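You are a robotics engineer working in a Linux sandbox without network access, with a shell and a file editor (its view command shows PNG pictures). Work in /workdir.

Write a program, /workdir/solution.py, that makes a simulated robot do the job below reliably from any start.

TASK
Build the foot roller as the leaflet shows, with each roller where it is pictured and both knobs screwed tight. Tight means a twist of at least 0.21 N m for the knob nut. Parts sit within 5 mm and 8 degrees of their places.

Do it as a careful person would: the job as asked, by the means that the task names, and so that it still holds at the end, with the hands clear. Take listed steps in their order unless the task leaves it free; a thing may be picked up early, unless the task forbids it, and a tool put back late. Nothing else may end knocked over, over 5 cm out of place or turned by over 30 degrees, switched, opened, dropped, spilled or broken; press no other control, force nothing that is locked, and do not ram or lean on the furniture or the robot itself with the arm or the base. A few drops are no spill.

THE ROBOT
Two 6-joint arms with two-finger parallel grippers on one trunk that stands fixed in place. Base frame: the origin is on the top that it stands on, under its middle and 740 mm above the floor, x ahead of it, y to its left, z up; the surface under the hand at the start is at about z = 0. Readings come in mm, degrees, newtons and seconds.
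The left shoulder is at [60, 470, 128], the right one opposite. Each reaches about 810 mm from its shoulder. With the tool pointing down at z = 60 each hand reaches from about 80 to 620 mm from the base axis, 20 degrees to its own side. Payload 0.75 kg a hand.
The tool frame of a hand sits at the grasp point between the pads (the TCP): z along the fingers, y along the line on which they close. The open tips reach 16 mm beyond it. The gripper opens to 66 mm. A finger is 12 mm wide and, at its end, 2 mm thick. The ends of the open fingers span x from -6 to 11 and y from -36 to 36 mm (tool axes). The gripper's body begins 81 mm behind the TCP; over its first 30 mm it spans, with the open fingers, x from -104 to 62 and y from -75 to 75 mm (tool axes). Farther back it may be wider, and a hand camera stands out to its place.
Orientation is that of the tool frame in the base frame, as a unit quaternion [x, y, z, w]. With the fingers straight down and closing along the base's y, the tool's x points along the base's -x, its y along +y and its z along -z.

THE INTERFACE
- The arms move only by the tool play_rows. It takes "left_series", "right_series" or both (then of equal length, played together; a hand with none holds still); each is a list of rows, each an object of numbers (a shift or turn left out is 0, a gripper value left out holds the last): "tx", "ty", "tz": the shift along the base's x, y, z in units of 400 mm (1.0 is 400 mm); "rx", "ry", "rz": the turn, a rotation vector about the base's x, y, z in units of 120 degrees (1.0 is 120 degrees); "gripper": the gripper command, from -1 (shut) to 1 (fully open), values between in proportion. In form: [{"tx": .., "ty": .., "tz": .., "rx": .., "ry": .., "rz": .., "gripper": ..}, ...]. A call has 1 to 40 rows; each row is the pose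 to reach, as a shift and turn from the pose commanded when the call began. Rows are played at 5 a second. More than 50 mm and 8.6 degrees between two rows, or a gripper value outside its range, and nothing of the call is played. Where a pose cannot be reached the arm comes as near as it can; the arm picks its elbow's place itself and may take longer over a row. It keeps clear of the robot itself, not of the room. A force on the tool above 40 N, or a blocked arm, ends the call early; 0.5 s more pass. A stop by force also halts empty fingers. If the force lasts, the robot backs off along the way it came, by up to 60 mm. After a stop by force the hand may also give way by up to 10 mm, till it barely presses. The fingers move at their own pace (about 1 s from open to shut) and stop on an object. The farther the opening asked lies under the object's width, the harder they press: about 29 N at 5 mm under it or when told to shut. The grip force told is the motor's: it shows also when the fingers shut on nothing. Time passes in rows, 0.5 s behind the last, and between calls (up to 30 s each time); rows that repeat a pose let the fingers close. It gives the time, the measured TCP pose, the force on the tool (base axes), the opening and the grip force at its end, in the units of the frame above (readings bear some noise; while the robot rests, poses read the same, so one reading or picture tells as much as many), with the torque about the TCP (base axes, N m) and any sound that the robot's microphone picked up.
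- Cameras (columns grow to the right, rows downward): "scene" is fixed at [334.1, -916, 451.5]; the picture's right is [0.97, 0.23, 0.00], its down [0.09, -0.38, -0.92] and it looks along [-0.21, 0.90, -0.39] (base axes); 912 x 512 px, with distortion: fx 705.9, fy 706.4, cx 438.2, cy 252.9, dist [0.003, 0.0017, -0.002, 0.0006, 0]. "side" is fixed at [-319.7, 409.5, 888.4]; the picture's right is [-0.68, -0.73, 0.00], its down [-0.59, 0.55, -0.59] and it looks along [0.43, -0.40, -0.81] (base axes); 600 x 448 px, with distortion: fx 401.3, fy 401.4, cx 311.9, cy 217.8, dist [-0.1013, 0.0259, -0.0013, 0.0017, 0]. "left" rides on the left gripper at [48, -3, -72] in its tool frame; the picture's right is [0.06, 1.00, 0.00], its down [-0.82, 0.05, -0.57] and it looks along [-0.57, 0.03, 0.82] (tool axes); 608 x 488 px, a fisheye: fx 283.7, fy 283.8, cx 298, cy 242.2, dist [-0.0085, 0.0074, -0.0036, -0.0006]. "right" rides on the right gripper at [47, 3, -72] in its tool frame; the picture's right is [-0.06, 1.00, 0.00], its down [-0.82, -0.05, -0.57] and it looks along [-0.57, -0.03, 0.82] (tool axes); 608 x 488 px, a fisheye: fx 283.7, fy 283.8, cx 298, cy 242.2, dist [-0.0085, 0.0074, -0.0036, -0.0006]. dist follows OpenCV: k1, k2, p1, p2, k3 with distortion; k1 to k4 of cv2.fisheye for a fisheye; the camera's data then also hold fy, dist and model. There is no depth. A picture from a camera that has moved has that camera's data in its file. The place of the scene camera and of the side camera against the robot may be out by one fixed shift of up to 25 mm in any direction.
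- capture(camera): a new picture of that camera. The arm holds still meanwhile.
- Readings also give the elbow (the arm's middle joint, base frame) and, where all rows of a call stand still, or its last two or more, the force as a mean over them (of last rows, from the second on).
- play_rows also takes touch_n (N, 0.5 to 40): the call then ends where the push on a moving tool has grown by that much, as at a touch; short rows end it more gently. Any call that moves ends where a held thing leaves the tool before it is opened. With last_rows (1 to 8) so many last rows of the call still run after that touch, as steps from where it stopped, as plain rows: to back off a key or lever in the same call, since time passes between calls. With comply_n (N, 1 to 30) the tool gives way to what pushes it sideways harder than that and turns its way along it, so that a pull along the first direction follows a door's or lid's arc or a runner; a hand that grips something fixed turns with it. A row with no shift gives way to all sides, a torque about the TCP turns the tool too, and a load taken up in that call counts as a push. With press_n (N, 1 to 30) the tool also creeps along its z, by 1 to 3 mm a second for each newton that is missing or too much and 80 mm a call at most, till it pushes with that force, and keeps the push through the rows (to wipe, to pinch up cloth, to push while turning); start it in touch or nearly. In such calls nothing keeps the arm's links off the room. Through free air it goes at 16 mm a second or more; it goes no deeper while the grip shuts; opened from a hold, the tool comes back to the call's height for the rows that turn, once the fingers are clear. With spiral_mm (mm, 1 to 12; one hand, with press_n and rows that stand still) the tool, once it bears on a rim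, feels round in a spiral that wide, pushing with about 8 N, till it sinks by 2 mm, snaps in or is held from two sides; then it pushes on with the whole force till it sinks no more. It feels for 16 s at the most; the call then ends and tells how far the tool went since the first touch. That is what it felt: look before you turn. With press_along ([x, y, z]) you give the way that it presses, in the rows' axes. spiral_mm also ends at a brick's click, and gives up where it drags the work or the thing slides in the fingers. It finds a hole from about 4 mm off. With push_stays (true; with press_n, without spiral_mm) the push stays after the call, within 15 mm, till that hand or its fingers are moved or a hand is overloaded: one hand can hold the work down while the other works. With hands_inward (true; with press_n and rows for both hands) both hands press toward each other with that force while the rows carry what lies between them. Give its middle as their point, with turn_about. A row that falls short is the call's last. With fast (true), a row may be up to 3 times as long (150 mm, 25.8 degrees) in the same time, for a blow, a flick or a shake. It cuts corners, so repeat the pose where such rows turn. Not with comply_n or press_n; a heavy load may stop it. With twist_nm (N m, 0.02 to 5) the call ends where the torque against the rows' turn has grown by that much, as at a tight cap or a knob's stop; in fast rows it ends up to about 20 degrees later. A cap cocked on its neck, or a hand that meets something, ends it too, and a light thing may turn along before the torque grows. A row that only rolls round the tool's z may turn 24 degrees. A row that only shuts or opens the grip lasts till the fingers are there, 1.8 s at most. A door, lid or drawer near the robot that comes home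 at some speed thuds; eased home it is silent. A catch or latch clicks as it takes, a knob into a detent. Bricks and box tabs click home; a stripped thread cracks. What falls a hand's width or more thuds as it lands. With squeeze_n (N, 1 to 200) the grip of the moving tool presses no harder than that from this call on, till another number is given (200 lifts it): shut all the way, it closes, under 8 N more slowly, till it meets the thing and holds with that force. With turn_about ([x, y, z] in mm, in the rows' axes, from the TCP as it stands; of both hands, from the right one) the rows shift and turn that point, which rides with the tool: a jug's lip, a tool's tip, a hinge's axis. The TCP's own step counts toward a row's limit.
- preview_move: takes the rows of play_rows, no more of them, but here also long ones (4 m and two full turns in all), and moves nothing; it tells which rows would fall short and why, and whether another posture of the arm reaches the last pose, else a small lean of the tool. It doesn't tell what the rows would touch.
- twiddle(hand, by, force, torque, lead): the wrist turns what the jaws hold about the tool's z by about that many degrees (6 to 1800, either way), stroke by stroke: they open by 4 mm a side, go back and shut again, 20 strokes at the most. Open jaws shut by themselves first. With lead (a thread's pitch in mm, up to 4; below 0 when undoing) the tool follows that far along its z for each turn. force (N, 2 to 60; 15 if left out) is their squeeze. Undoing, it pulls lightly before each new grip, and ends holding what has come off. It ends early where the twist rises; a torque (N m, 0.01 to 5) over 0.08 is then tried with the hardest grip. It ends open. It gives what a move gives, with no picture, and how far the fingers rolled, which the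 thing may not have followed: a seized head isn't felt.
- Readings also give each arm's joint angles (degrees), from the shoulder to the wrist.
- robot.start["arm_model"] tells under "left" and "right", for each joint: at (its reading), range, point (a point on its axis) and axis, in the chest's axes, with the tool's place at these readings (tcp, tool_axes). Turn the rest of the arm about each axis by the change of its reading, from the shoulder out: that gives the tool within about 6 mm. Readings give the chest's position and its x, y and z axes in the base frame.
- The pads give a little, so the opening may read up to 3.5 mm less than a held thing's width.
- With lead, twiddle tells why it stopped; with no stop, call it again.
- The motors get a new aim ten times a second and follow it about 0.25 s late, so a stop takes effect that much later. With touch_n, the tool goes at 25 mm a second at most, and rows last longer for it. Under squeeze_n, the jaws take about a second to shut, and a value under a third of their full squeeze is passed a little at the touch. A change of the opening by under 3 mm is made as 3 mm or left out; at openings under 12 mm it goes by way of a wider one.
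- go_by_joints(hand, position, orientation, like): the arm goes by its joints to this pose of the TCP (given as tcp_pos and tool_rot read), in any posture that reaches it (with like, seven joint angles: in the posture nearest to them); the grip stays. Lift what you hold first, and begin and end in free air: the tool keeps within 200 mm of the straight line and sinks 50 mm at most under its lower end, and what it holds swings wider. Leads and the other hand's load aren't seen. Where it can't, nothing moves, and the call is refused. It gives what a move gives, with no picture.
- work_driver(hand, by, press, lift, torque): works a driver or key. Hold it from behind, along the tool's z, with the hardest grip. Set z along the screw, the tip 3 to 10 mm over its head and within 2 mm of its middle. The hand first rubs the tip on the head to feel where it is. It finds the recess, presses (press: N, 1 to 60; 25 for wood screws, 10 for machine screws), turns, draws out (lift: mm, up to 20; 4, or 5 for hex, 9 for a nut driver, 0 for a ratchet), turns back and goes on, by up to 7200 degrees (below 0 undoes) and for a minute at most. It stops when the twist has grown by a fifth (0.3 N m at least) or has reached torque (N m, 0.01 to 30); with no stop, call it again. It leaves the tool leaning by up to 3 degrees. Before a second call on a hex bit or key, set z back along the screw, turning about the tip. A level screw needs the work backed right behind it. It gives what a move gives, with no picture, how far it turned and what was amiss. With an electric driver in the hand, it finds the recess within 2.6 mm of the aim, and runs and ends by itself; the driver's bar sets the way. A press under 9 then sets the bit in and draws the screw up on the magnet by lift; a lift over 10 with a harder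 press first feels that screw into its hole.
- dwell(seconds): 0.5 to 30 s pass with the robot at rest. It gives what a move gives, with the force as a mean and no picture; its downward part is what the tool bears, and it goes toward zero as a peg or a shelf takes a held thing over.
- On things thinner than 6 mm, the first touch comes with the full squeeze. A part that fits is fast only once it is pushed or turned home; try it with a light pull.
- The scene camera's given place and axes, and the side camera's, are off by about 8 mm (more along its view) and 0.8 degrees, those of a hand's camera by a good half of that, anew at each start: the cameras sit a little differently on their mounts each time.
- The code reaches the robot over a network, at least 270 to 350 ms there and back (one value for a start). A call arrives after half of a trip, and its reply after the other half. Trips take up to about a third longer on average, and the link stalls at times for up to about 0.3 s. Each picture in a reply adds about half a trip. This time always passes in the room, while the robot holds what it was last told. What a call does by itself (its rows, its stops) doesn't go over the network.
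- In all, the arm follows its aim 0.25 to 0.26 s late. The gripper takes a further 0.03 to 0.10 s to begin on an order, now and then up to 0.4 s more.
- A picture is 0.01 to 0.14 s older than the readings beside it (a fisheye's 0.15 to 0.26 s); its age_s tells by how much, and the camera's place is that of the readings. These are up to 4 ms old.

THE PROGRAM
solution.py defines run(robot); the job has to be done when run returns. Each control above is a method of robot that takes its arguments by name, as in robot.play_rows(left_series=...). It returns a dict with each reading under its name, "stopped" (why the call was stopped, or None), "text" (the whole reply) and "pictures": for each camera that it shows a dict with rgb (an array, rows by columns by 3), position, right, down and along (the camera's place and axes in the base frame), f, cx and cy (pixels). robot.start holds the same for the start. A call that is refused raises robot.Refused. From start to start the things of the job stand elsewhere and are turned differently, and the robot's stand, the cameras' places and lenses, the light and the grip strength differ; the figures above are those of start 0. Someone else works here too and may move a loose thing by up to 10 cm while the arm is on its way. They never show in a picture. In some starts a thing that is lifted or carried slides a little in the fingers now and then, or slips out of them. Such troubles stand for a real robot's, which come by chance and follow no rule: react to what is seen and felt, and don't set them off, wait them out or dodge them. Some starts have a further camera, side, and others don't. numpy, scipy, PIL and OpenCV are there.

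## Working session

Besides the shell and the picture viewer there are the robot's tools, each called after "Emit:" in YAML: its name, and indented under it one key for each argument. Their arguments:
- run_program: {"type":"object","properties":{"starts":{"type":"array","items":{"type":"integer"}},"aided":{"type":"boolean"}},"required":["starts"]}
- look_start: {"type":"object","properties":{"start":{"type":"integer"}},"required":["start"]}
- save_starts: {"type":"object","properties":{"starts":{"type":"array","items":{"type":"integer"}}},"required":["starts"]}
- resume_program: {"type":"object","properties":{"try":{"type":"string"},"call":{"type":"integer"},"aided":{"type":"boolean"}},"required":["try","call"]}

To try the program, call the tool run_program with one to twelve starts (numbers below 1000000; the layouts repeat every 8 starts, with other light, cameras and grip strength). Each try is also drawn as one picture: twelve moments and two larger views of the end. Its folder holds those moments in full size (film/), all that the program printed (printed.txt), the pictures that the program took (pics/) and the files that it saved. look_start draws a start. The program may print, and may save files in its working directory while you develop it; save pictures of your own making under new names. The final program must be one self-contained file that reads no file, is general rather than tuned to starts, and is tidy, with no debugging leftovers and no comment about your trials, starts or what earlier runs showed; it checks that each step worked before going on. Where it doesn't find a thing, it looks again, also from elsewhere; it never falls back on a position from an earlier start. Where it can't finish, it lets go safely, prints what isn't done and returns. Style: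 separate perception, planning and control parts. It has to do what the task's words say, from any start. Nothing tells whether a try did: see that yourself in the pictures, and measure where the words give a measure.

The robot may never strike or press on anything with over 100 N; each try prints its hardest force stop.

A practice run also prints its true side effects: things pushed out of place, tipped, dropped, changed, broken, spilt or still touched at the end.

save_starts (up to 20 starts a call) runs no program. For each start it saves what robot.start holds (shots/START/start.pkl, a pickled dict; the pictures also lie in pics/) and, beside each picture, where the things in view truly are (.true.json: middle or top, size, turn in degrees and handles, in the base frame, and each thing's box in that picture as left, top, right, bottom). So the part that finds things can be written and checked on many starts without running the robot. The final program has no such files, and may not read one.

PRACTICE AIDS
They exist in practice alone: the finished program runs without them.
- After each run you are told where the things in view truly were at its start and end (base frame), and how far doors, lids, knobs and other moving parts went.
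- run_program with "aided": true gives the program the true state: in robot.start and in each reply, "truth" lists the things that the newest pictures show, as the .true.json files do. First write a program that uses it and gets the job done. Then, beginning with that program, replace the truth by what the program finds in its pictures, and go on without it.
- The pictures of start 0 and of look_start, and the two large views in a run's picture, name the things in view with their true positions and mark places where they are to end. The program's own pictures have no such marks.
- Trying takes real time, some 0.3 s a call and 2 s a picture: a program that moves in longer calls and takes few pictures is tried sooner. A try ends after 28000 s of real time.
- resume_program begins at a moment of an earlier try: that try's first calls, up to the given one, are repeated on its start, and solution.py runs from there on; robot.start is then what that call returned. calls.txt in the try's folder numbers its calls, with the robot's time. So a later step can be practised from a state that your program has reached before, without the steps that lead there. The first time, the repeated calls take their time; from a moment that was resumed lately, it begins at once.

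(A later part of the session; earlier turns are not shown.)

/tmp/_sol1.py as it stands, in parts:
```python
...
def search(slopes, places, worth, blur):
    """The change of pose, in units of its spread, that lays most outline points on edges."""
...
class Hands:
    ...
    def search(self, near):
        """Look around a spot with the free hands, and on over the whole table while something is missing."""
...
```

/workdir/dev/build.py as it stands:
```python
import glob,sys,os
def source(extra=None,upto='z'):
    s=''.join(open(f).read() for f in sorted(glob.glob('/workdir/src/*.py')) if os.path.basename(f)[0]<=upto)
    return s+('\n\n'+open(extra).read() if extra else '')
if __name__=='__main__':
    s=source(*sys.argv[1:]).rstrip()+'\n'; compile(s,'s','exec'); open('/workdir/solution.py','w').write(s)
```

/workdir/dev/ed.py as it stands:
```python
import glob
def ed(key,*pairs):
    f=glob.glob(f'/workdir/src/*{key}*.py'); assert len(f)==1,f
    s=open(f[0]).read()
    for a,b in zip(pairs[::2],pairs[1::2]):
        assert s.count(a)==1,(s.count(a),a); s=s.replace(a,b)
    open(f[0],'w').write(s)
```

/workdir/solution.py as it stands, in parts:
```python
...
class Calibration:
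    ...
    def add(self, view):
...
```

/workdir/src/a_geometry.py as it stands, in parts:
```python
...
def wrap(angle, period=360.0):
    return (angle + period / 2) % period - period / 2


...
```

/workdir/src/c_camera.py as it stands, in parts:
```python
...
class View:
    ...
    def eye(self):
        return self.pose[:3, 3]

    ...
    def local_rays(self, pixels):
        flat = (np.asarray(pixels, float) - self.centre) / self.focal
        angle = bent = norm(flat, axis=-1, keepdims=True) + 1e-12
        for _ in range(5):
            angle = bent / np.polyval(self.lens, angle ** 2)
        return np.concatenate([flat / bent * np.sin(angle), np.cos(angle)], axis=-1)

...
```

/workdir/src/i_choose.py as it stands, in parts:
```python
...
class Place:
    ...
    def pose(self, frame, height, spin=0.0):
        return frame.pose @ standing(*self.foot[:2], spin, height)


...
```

```bash
cd /workdir/runs; python3 - <<'E'
import glob,re
for r in sorted(glob.glob('018*')+glob.glob('020*')):
    try: L=open(r+'/out.txt').read().split('\n')
    except: continue
    seq=[];g=None
    for l in L:
        m=re.search(r'grip ([\d.]+) ([\d.]+)',l)
        if m: g=m.group(2)
        m=re.search(r'roll q6 (\S+) aim (\S+) twist (\S+)',l)
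        if m: seq.append(float(m.group(3)))
        if 'TIGHT' in l or ('TROUBLE' in l and seq):
            i=max([k for k,v in enumerate(seq) if v>0.12][:1]+[0])
            print(r,g,' '.join(f'{int(round(v*100))}' for v in seq[max(i-2,0):][:40])); seq=[]
E
```

```text
018_start100 33.4 -22 -26 30 37 40 48 55
018_start100 33.4 -8 -13 19 20 25 28 26 35 30 36 37 37 40 46 49 49 52
018_start101 31.3 8 -17 20 27 37 41 49 51
018_start101 31.3 2 6 17 -17 19 17 23 24 23 29 35 37 37 38 43 45 51
018_start102 32.7 12 -19 24 31 35 42 44 35 45 52
018_start102 32.9 9 -13 16 20 20 23 23 23 30 32 35 40 40 43 44 47 54
018_start103 29.9 11 -14 28 32 34 42 46 52
018_start103 30.0 -16 -14 18 26 27 29 35 39 39 40 44 47 49 49 55
018_start104 32.7 5 3 16 -14 20 30 36 41 45 52
018_start104 33.4 -6 9 14 16 -14 23 21 21 27 29 29 30 37 40 43 43 44 48 51
018_start106 32.9 -17 -25 29 34 43 49 54
018_start106 32.7 4 1 14 -17 22 30 25 30 31 34 40 41 44 45 46 55
018_start107 27.1 -9 -15 23 29 33 37 41 46 47 56
018_start107 27.0 -17 -18 25 19 25 31 33 36 38 40 42 45 48 49 50
018_start108 33.1 -1 -5 13 14 -13 25 30 35 41 47 53
018_start108 33.2 -16 -17 14 21 21 28 34 32 32 32 38 42 43 44 44 50
018_start108 33.2 -39 44 53
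018_start109 27.9 -23 -24 24 33 40 46 55
018_start109 28.2 -5 6 15 16 20 18 24 26 26 30 37 35 42 39 44 43 48 50
018_start110 32.7 6 5 16 -16 18 30 38 43 48 50 49 47 47 61
018_start110 32.3 12 -14 15 18 23 25 27 29 32 37 38 37 42 42 40 49 51
018_start111 21.3 0 2 15 -25 25 34 37 36 30 30 38 45 40 42 34 31 29 37 45 45 38 31 27 34 47 44 35 32 30 36 49 41 39 -30 40 35 33 35 41 46
018_start111 21.8 7 1 15 -14 20 16 21 28 29 30 32 36 36 35 27 33 40 41 43 45 50
020_start112 22.9 10 -13 24 31 28 36 39 43 48 59
020_start112 22.9 -16 -15 18 19 25 27 31 32 35 39 41 45 37 30 37 43 46 48 49 47 56
020_start113 29.0 -21 -25 36 39 43 52
020_start113 29.4 6 -12 14 17 17 -20 24 24 26 30 35 34 39 41 44 44 46 51
020_start114 25.7 -21 -27 35 37 42 50 55
020_start114 25.8 -9 -14 23 20 26 27 35 32 37 40 38 40 45 44 44 52
020_start115 24.0 11 -18 21 28 34 41 44 52
020_start115 23.7 -11 -19 22 28 31 33 35 37 42 41 50 45 51
020_start116 22.5 -11 -22 24 30 40 44 38 34 49 52
020_start116 22.6 10 -11 20 24 24 23 24 30 34 33 36 41 40 44 48 50 49 52
020_start117 30.1 -15 -20 26 30 38 44 49 52
020_start117 29.8 12 -10 14 19 22 24 28 31 36 38 39 37 39 39 43 40 47 43 47 53
020_start118 32.1 -13 -20 24 27 38 41 48 54
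020_start118 32.0 8 -11 18 17 21 28 26 30 31 35 38 43 45 44 44 49 50
020_start119 27.5 -2 -18 28 33 -32 35 46 50
020_start119 28.2 5 -6 14 15 19 -16 18 23 26 29 32 32 35 38 37 45 48 52
020_start120 33.4 2 -17 20 28 -26 37 39 48 53
020_start120 32.8 8 -15 22 19 21 28 37 36 35 36 40 43 44 43 45 51
020_start121 30.7 3 4 13 -17 21 27 35 39 46 51
020_start121 31.3 4 -13 20 23 26 27 26 32 -27 31 39 39 40 44 43 49 51
020_start122 24.2 7 -21 24 31 -24 34 39 40 38 28 40 43 47 54
020_start122 24.0 -4 -15 17 20 23 31 31 32 34 35 43 46 48 50
020_start123 20.7 8 -15 23 34 38 40 36 30 25 34 42 47 39 26 30 37 36 48 36 35 38 39 23 32 42 39 31 39 44 24
020_start123 20.7 -20 28 32 33 35 39 37 45 44 50
020_start123 21.5 -13 -15 22 21 24 21 27 31 32 33 35 40 42 45 43 37 33 26 34 39 49 36 33 30 30 37 48 38 33 30 -39 28 30 40 39 32 34 34 21 53
```

```bash
cd /workdir; cp -r src src_020; cd dev; python3 - <<'E'
from ed import ed
ed('p_job', "TIGHT = 0.5  # N m as read; the joint's friction leaves about twice the 0.21 that is asked for",
 "TIGHT = 0.44  # N m as read; less the joint's friction, that is well over the 0.21 that is asked for")
E
python3 build.py; cd ..; wc solution.py; grep -n "TIGHT" solution.py; grep -n "open(\|pickle\|imwrite\|save\|truth\|print(\|TODO\|start [0-9]\|run [0-9]" solution.py; awk 'length>120{print FILENAME": "FNR": "length}' solution.py; python3 -m pyflakes solution.py 2>&1 | head; sed -n 1,60p solution.py
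```

```text
  2272  12628 109012 solution.py
1998:TIGHT = 0.44  # N m as read; less the joint's friction, that is well over the 0.21 that is asked for
2205:            while arm.q[5] < home + STROKE - 6 and arm.twist < TIGHT:
2209:            if arm.twist >= TIGHT:
2244:                print(f"{place.name}: {trouble}")
2270:            print(f"Stopped: {trouble}")
2272:    print("Not done: " + ", ".join(undone) if undone else "The foot roller is built and both knobs are tight.")
python3.13: No module named pyflakes
"""Builds the foot roller: axles, rollers, top cheek and knob nuts, in the leaflet's order.

Lengths are in mm and angles in degrees.  Poses are 4 x 4 matrices in the base frame.
"""
import itertools
from collections import Counter
from contextlib import contextmanager
from dataclasses import dataclass, replace
from functools import cached_property

import cv2
import numpy as np
from scipy import ndimage, sparse
from scipy.sparse.csgraph import connected_components, dijkstra
from scipy.spatial.transform import Rotation

# ======================================================================================
# Geometry
# ======================================================================================

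UP = np.array([0.0, 0.0, 1.0])
inv = np.linalg.inv
norm = np.linalg.norm


def shift(x, y, z):
    pose = np.eye(4)
    pose[:3, 3] = x, y, z
    return pose


def turn(axis, angle):
    """Turn about the x, y or z axis (0, 1 or 2)."""
    c, s = np.cos(np.radians(angle)), np.sin(np.radians(angle))
    i, j = (axis + 1) % 3, (axis + 2) % 3
    pose = np.eye(4)
    pose[i, i], pose[i, j], pose[j, i], pose[j, j] = c, -s, s, c
    return pose


def from_vector(v):
    """Pose from a shift and a rotation vector."""
    pose = shift(*v[:3])
    pose[:3, :3] = cv2.Rodrigues(np.radians(np.asarray(v[3:6], float)))[0]
    return pose


def difference(a, b):
    """Shift and rotation vector, in base axes, that lead from pose a to pose b."""
    spin = Rotation.from_matrix(b[:3, :3] @ a[:3, :3].T).as_rotvec(degrees=True)
    return np.r_[b[:3, 3] - a[:3, 3], spin]


def moved(pose, v):
    """The pose after a shift and a turn about its own origin, both in base axes."""
    out = from_vector(v)
    out[:3, :3] = out[:3, :3] @ pose[:3, :3]
    out[:3, 3] += pose[:3, 3]
    return out
```

```bash
cd /workdir; python3 - <<'E'
import ast,re
s=open('solution.py').read(); t=ast.parse(s)
names=set()
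for n in ast.walk(t):
    if isinstance(n,(ast.FunctionDef,ast.ClassDef)): names.add(n.name)
    if isinstance(n,(ast.Import,ast.ImportFrom)):
        for a in n.names: names.add((a.asname or a.name).split('.')[0])
for n in t.body:
    if isinstance(n,ast.Assign):
        for x in ast.walk(n.targets[0]):
            if isinstance(x,ast.Name): names.add(x.id)
print('used once:',[n for n in sorted(names) if len(re.findall(r'\b'+n+r'\b',s))<2 and not n.startswith('__')])
E
grep -n "#" solution.py | grep -v "# ====" | cut -c1-190
```

```text
used once: ['on_level', 'wrap']
18:# Geometry
97:# Arm kinematics
213:# The kit and its leaflet
276:    carrier: object = None  # the stand, gripper or arm that it rides on
317:# In the axes of the frame and of the cheek, the green label faces -y and x runs from left to right.
340:ROUND = (*ROLLERS, AXLE)  # alike from all sides and either way up
346:# Steps 3 to 6 of the leaflet: which roller goes on which axle (left, middle, right).
389:# Perception: pictures
392:# A finger as two convex parts, each given by sections (z, least x, most x, thickness) in tool axes.
497:# Perception: calibration of both arms from their own pictures
598:        # Each view may also lie a little beside what its readings tell.
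626:# Perception: fitting a thing's outline to pictures
629:# Colours pale from shade to glare.  Each is given, at these levels of log(green), by log(red / green),
630:# log(green / blue) and how common that level is for it; last comes the scatter of the two ratios.
821:# Perception: finding things on the table
956:# Perception: keeping track of the things
965:        self.laid_out = []  # where the kit stood at first: there is table between these spots
966:        self.mishaps = []   # tool poses at which a step has failed
1137:# Planning: clearance and routes
1148:KEEP_OUT = Solids([Thing(Kind("zone", (Piece(119, -200, -42),)), np.eye(4))])  # the arm's own guard
1282:# Planning: how to take a part and how to bring it to its place
1290:    hold: float      # height of the TCP over the part's foot
1291:    leans: tuple     # how far the fingers may lean against the part's axis, the best first
1293:    mouth: float     # height at which the part meets what it goes into or onto
1294:    hover: tuple     # where the camera sees past it: ahead, aside and above the mouth
1348:    grip: np.ndarray = None   # the thing's pose in the tool's axes
1350:    entry: np.ndarray = None  # shift with which the hand comes down and goes up
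1356:    height: float = 0.0       # at which the part is let go
1467:# Planning: standing a fallen part up, or passing one on by way of the table
1559:# Planning: where to look from
1562:# Views of the table: distance and bearing from the shoulder, height, and the tool's yaw, lean and roll.
1587:# Control: one arm
1783:# Control: handling the parts
1991:# Control: the assembly
1997:FRAME_WEIGHT = 7.5  # N as read; no single part pulls the hand down as much
1998:TIGHT = 0.44  # N m as read; less the joint's friction, that is well over the 0.21 that is asked for
2034:            self.scene.move(frame, moved(before, change / 4))  # the cheek hides most of the frame
2115:        # Pushed on with only one stud in its hole, the cheek would wedge.
```

```bash
cd /workdir; grep -n -B3 -A9 "def on_level\|def wrap" src/*.py; grep -n "on_level\|wrap(" dev/*.py | head
```

```text
src/a_geometry.py-72-    return v / (norm(v, axis=-1, keepdims=True) + 1e-12)
src/a_geometry.py-73-
src/a_geometry.py-74-
src/a_geometry.py:75:def wrap(angle, period=360.0):
src/a_geometry.py-76-    return (angle + period / 2) % period - period / 2
src/a_geometry.py-77-
src/a_geometry.py-78-
src/a_geometry.py-79-def heading(v):
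src/a_geometry.py-80-    return np.degrees(np.arctan2(v[1], v[0]))
src/a_geometry.py-81-
src/a_geometry.py-82-
src/a_geometry.py-83-def angle_between(a, b):
src/a_geometry.py-84-    return np.degrees(np.arccos(np.clip(unit(a) @ unit(b), -1, 1)))
--
src/c_camera.py-83-    def rays(self, pixels):
src/c_camera.py-84-        return self.local_rays(pixels) @ self.pose[:3, :3].T
src/c_camera.py-85-
src/c_camera.py:86:    def on_level(self, pixels, z):
src/c_camera.py-87-        """Where the rays through these pixels meet the level plane at height z."""
src/c_camera.py-88-        rays = self.rays(pixels)
src/c_camera.py-89-        return self.eye + rays * (z - self.eye[2]) / np.minimum(rays[..., 2:], -1e-3)
src/c_camera.py-90-
src/c_camera.py-91-
src/c_camera.py-92-def stated_camera(picture):
src/c_camera.py-93-    left, _, right = np.linalg.svd(np.array([picture[k] for k in ("right", "down", "along")]).T)
src/c_camera.py-94-    pose = shift(*picture["position"])
src/c_camera.py-95-    pose[:3, :3] = left @ right
```

```bash
cd /workdir/dev; python3 - <<'E'
from ed import ed
a='''def wrap(angle, period=360.0):
    return (angle + period / 2) % period - period / 2


'''
b='''
    def on_level(self, pixels, z):
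        """Where the rays through these pixels meet the level plane at height z."""
        rays = self.rays(pixels)
        return self.eye + rays * (z - self.eye[2]) / np.minimum(rays[..., 2:], -1e-3)
'''
if a in open('/workdir/src/a_geometry.py').read(): ed('a_geometry',a,'')
if b in open('/workdir/src/c_camera.py').read(): ed('c_camera',b,'')
E
python3 build.py; cd ..; cat > dev/unused.py <<'E'
import ast,builtins,collections
s=open('/workdir/solution.py').read(); t=ast.parse(s)
loads=collections.Counter(); attrs=collections.Counter(); stores=set(); astores=set()
for n in ast.walk(t):
    if isinstance(n,ast.Name):
        if isinstance(n.ctx,ast.Load): loads[n.id]+=1
        else: stores.add(n.id)
    if isinstance(n,ast.Attribute):
        if isinstance(n.ctx,ast.Load): attrs[n.attr]+=1
        else: astores.add(n.attr)
    if isinstance(n,ast.arg): stores.add(n.arg)
    if isinstance(n,(ast.FunctionDef,ast.ClassDef)): stores.add(n.name)
    if isinstance(n,ast.ExceptHandler) and n.name: stores.add(n.name)
    if isinstance(n,(ast.Import,ast.ImportFrom)):
        for a in n.names: stores.add((a.asname or a.name).split('.')[0])
print('undefined',[n for n in loads if n not in stores and not hasattr(builtins,n)])
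print('never loaded',[n for n in stores if not loads[n] and not attrs[n] and not n.startswith('_')])
print('attrs never read',[n for n in astores if not attrs[n]])
for c in t.body:
    if isinstance(c,ast.ClassDef):
        for f in c.body:
            if isinstance(f,ast.FunctionDef) and not attrs[f.name] and not f.name.startswith('__'): print('method unused',c.name,f.name)
for f in ast.walk(t):
    if isinstance(f,ast.FunctionDef):
        L={n.id for n in ast.walk(f) if isinstance(n,ast.Name) and isinstance(n.ctx,ast.Load)}
        S={n.id for n in ast.walk(f) if isinstance(n,ast.Name) and isinstance(n.ctx,ast.Store)}|{a.arg for a in f.args.args}
        u=[x for x in S-L if x not in('_','self')]
        if u: print('unused local',f.name,u)
E
python3 dev/unused.py; grep -n "\.rays(\|local_rays" solution.py; cat src/c_camera.py
```

```text
undefined []
never loaded []
attrs never read ['worth']
method unused View rays
459:    def local_rays(self, pixels):
467:        return self.local_rays(pixels) @ self.pose[:3, :3].T
512:        self.features.append((pixels, view.local_rays(pixels), codes))
# ======================================================================================
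# Perception: pictures
# ======================================================================================

# A finger as two convex parts, each given by sections (z, least x, most x, thickness) in tool axes.
FINGER = (((16, -6, 6, 2), (-45, -20, 23.5, 19)), ((-45, -22, 23.5, 45), (-81, -22, 26, 45)))
FIELD_OF_VIEW = 58.5


def silhouette(points, eye):
    """The corners, in order, of the outline of a convex set of points as seen from the eye."""
    rays = unit(points - eye)
    middle = unit(rays.max(0) + rays.min(0))
    side = unit(np.cross(middle, np.eye(3)[np.abs(middle).argmin()]))
    flat = rays @ np.c_[side, np.cross(middle, side)] / np.maximum(rays @ middle, 0.02)[:, None]
    return points[cv2.convexHull(flat.astype(np.float32), returnPoints=False)[:, 0]]


def disc(radius):
    return cv2.getStructuringElement(cv2.MORPH_ELLIPSE, (2 * radius + 1,) * 2)


def without_cast(rgb, cast):
    """The picture with a colour cast taken out; what is burnt out stays white."""
    values = np.arange(256.0)[:, None]
    table = values * np.exp(-cast * np.minimum((255 - values) / 50, 1))
    return table.round().astype(np.uint8)[np.asarray(rgb, np.uint8), range(3)]


class View:
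    """A picture from a hand camera, with the arm's joint angles at which it was taken."""

    def __init__(self, picture, kinematics, opening):
        self.rgb = without_cast(picture["rgb"], kinematics.camera_cast)
        self.focal = np.array([picture["f"], picture["fy"]])
        self.centre = np.array([picture["cx"], picture["cy"]])
        self.lens = np.r_[np.asarray(picture["dist"], float)[::-1], 1.0]
        self.hand, self.kinematics, self.opening = kinematics.hand, kinematics, opening
        tool = shift(*-kinematics.camera_bias) @ stated_camera(picture) @ inv(kinematics.mount)
        self.q = kinematics.read_joints(tool)
        self.update()

    def update(self):
        self.pose = self.kinematics.camera(self.q)
        self.tool = self.kinematics.tool(self.q)
        vars(self).pop("free", None)

    @cached_property
    def free(self):
        """Mask of the pixels that show the room rather than the fingers or the lens's rim."""
        mask = np.zeros(self.rgb.shape[:2], np.uint8)
        radius = int(np.radians(FIELD_OF_VIEW) * self.focal[0])
        cv2.circle(mask, self.centre.astype(int), radius, 1, -1)
        mask[:2] = mask[:, :2] = mask[:, -2:] = mask[-50:] = 0
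        for side, sections in itertools.product((-1, 1), FINGER):
            corners = [(x, side * (self.opening / 2 + y), z)
                       for z, *span, thick in sections for x in span for y in (0, thick)]
            corners = silhouette(apply(self.tool, corners), self.eye)
            outline = np.linspace(corners, np.roll(corners, -1, axis=0), 8, axis=1).reshape(-1, 3)
            cv2.fillPoly(mask, [self.project(outline).round().astype(np.int32)], 0)
        return cv2.erode(mask, disc(3))

    @property
    def eye(self):
        return self.pose[:3, 3]

    def project_local(self, p):
        radius = np.hypot(p[..., 0], p[..., 1]) + 1e-12
        angle = np.arctan2(radius, p[..., 2])
        scale = angle * np.polyval(self.lens, np.minimum(angle, 1.5) ** 2) / radius
        return p[..., :2] * scale[..., None] * self.focal + self.centre

    def project(self, points):
        return self.project_local((np.asarray(points, float) - self.eye) @ self.pose[:3, :3])

    def local_rays(self, pixels):
        flat = (np.asarray(pixels, float) - self.centre) / self.focal
        angle = bent = norm(flat, axis=-1, keepdims=True) + 1e-12
        for _ in range(5):
            angle = bent / np.polyval(self.lens, angle ** 2)
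        return np.concatenate([flat / bent * np.sin(angle), np.cos(angle)], axis=-1)

    def rays(self, pixels):
        return self.local_rays(pixels) @ self.pose[:3, :3].T


def stated_camera(picture):
    left, _, right = np.linalg.svd(np.array([picture[k] for k in ("right", "down", "along")]).T)
    pose = shift(*picture["position"])
    pose[:3, :3] = left @ right
    return pose


def stated_tool(reply, hand):
    pose = shift(*reply[hand + "_tcp_pos"])
    pose[:3, :3] = Rotation.from_quat(reply[hand + "_tool_rot"]).as_matrix()
    return pose


def make_kinematics(start, hand):
    return Kinematics(hand, np.add(start["arm_model"][hand]["point"][1], np.round(start["chest position"])))
```

```bash
cd /workdir/dev; python3 - <<'E'
from ed import ed
b='''
    def rays(self, pixels):
        return self.local_rays(pixels) @ self.pose[:3, :3].T
'''
if b in open('/workdir/src/c_camera.py').read(): ed('c_camera',b,'')
E
python3 build.py; cd ..; python3 dev/unused.py; grep -n "worth" solution.py; sed -n 1,75p src/i_choose.py
```

```text
undefined []
never loaded []
attrs never read ['worth']
715:        """Along each normal, keep the likeliest edges: where they lie and what they are worth."""
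721:        worth = change / (change + 0.018 * (ndimage.uniform_filter1d(strips.mean(-1), 5, axis=1) + 40))
726:                worth[mine] *= (0.3 + 0.7 * inside) * (1 - 0.5 * outside)
728:        worth *= (change > before) & (change >= after) & (sample(view.free, grid) > 0)
729:        worth[:, :2] = worth[:, -3:] = 0
731:        best = np.argsort(-worth, axis=1)[:, :10]
732:        self.places, self.worth = (np.take_along_axis(a, best, axis=1) for a in (places, worth))
748:def search(slopes, places, worth, blur):
752:    slopes, places, worth, blur = slopes[few], places[few], worth[few], blur[few]
757:        return (worth[..., None] / (1 + gaps ** 2 / 2)).max(1)
794:        slopes, places, worth, blur = (np.concatenate([getattr(edges, name) for edges in found])
795:                                       for name in ("slopes", "places", "worth", "blur"))
796:        step = search(slopes, places, worth, blur) if reach > 1 else np.zeros(6)
799:            near = worth * np.exp(-0.25 * (gaps / (widening * blur[:, None])) ** 2)
800:            weight = near * worth / (near.sum(1, keepdims=True) + 0.15) / (1.5 * blur[:, None]) ** 2
1732:        """Joints stick and slip, so each either stays or makes a step that is worth its scatter."""
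# ======================================================================================
# Planning: how to take a part and how to bring it to its place
# ======================================================================================


@dataclass(frozen=True)
class Handling:
    """How a kind of part is held and brought in.  Heights are those of its foot over the frame's."""

    hold: float      # height of the TCP over the part's foot
    leans: tuple     # how far the fingers may lean against the part's axis, the best first
    opening: float
    mouth: float     # height at which the part meets what it goes into or onto
    hover: tuple     # where the camera sees past it: ahead, aside and above the mouth


ROLLER_LEANS = (12, 0, 22, 32, -15)
HANDLING = {AXLE: Handling(112, (15, 5, 25, 35, -8), 34, BOARD_TOP, (0, 0, 45)),
            RIBBED: Handling(21, ROLLER_LEANS, 54, SOCKET_FLOOR + AXLE.height, (26, 0, 42)),
            KNOBBED: Handling(21, ROLLER_LEANS, 54, SOCKET_FLOOR + AXLE.height, (26, 0, 42)),
            LONG: Handling(44, ROLLER_LEANS, 54, SOCKET_FLOOR + AXLE.height, (26, 0, 42)),
            CHEEK: Handling(20, (0, 10, 20, 30), FULL_OPENING, STUD_TOP, (30, 100, 35)),
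            NUT: Handling(21, (8, 0, 16, 24, -10, 33, -22), 46, STUD_TOP, (22, 0, 18))}
YAWS = np.arange(0.0, 360.0, 15.0)
GRIP_SPINS = {CHEEK: (0.0,), NUT: np.arange(0.0, 360.0, 60.0)}
STROKE = 120.0


@dataclass
class Place:
    """Where a part is to be set, in the frame's axes, and the part once it has been seen there."""

    name: str
    kind: Kind
    foot: tuple
    part: Thing = None
    done: bool = False

    def pose(self, frame, height, spin=0.0):
        return frame.pose @ standing(*self.foot[:2], spin, height)


def leaflet_places():
    """All places, in the leaflet's order."""
    sides = ("left", "middle", "right")
    places = [Place(f"{side} axle", AXLE, (*at, SOCKET_FLOOR)) for side, at in zip(sides, SOCKETS)][::-1]
    heights = [BOARD_TOP] * 3
    for number, step in enumerate(ROLLER_STEPS, 3):
        for axle, kind in step:
            places.append(Place(f"{kind.name} of step {number}", kind, (*SOCKETS[axle], heights[axle])))
            heights[axle] += kind.height
    places.append(Place(CHEEK.name, CHEEK, (0, 0, SHOULDER)))
    return places + [Place(f"{side} knob nut", NUT, (*at, THREAD_START)) for side, at in zip(sides[::2], STUDS)]


@dataclass
class Choice:
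    """A pose of the tool for doing something, and how awkward it is."""

    cost: float = np.inf
    pose: np.ndarray = None


@dataclass
class Grasp(Choice):
    hand: str = None
    thing: Thing = None
    grip: np.ndarray = None   # the thing's pose in the tool's axes
    opening: float = 0.0
    entry: np.ndarray = None  # shift with which the hand comes down and goes up


@dataclass
class Delivery(Choice):
    spin: float = 0.0
```

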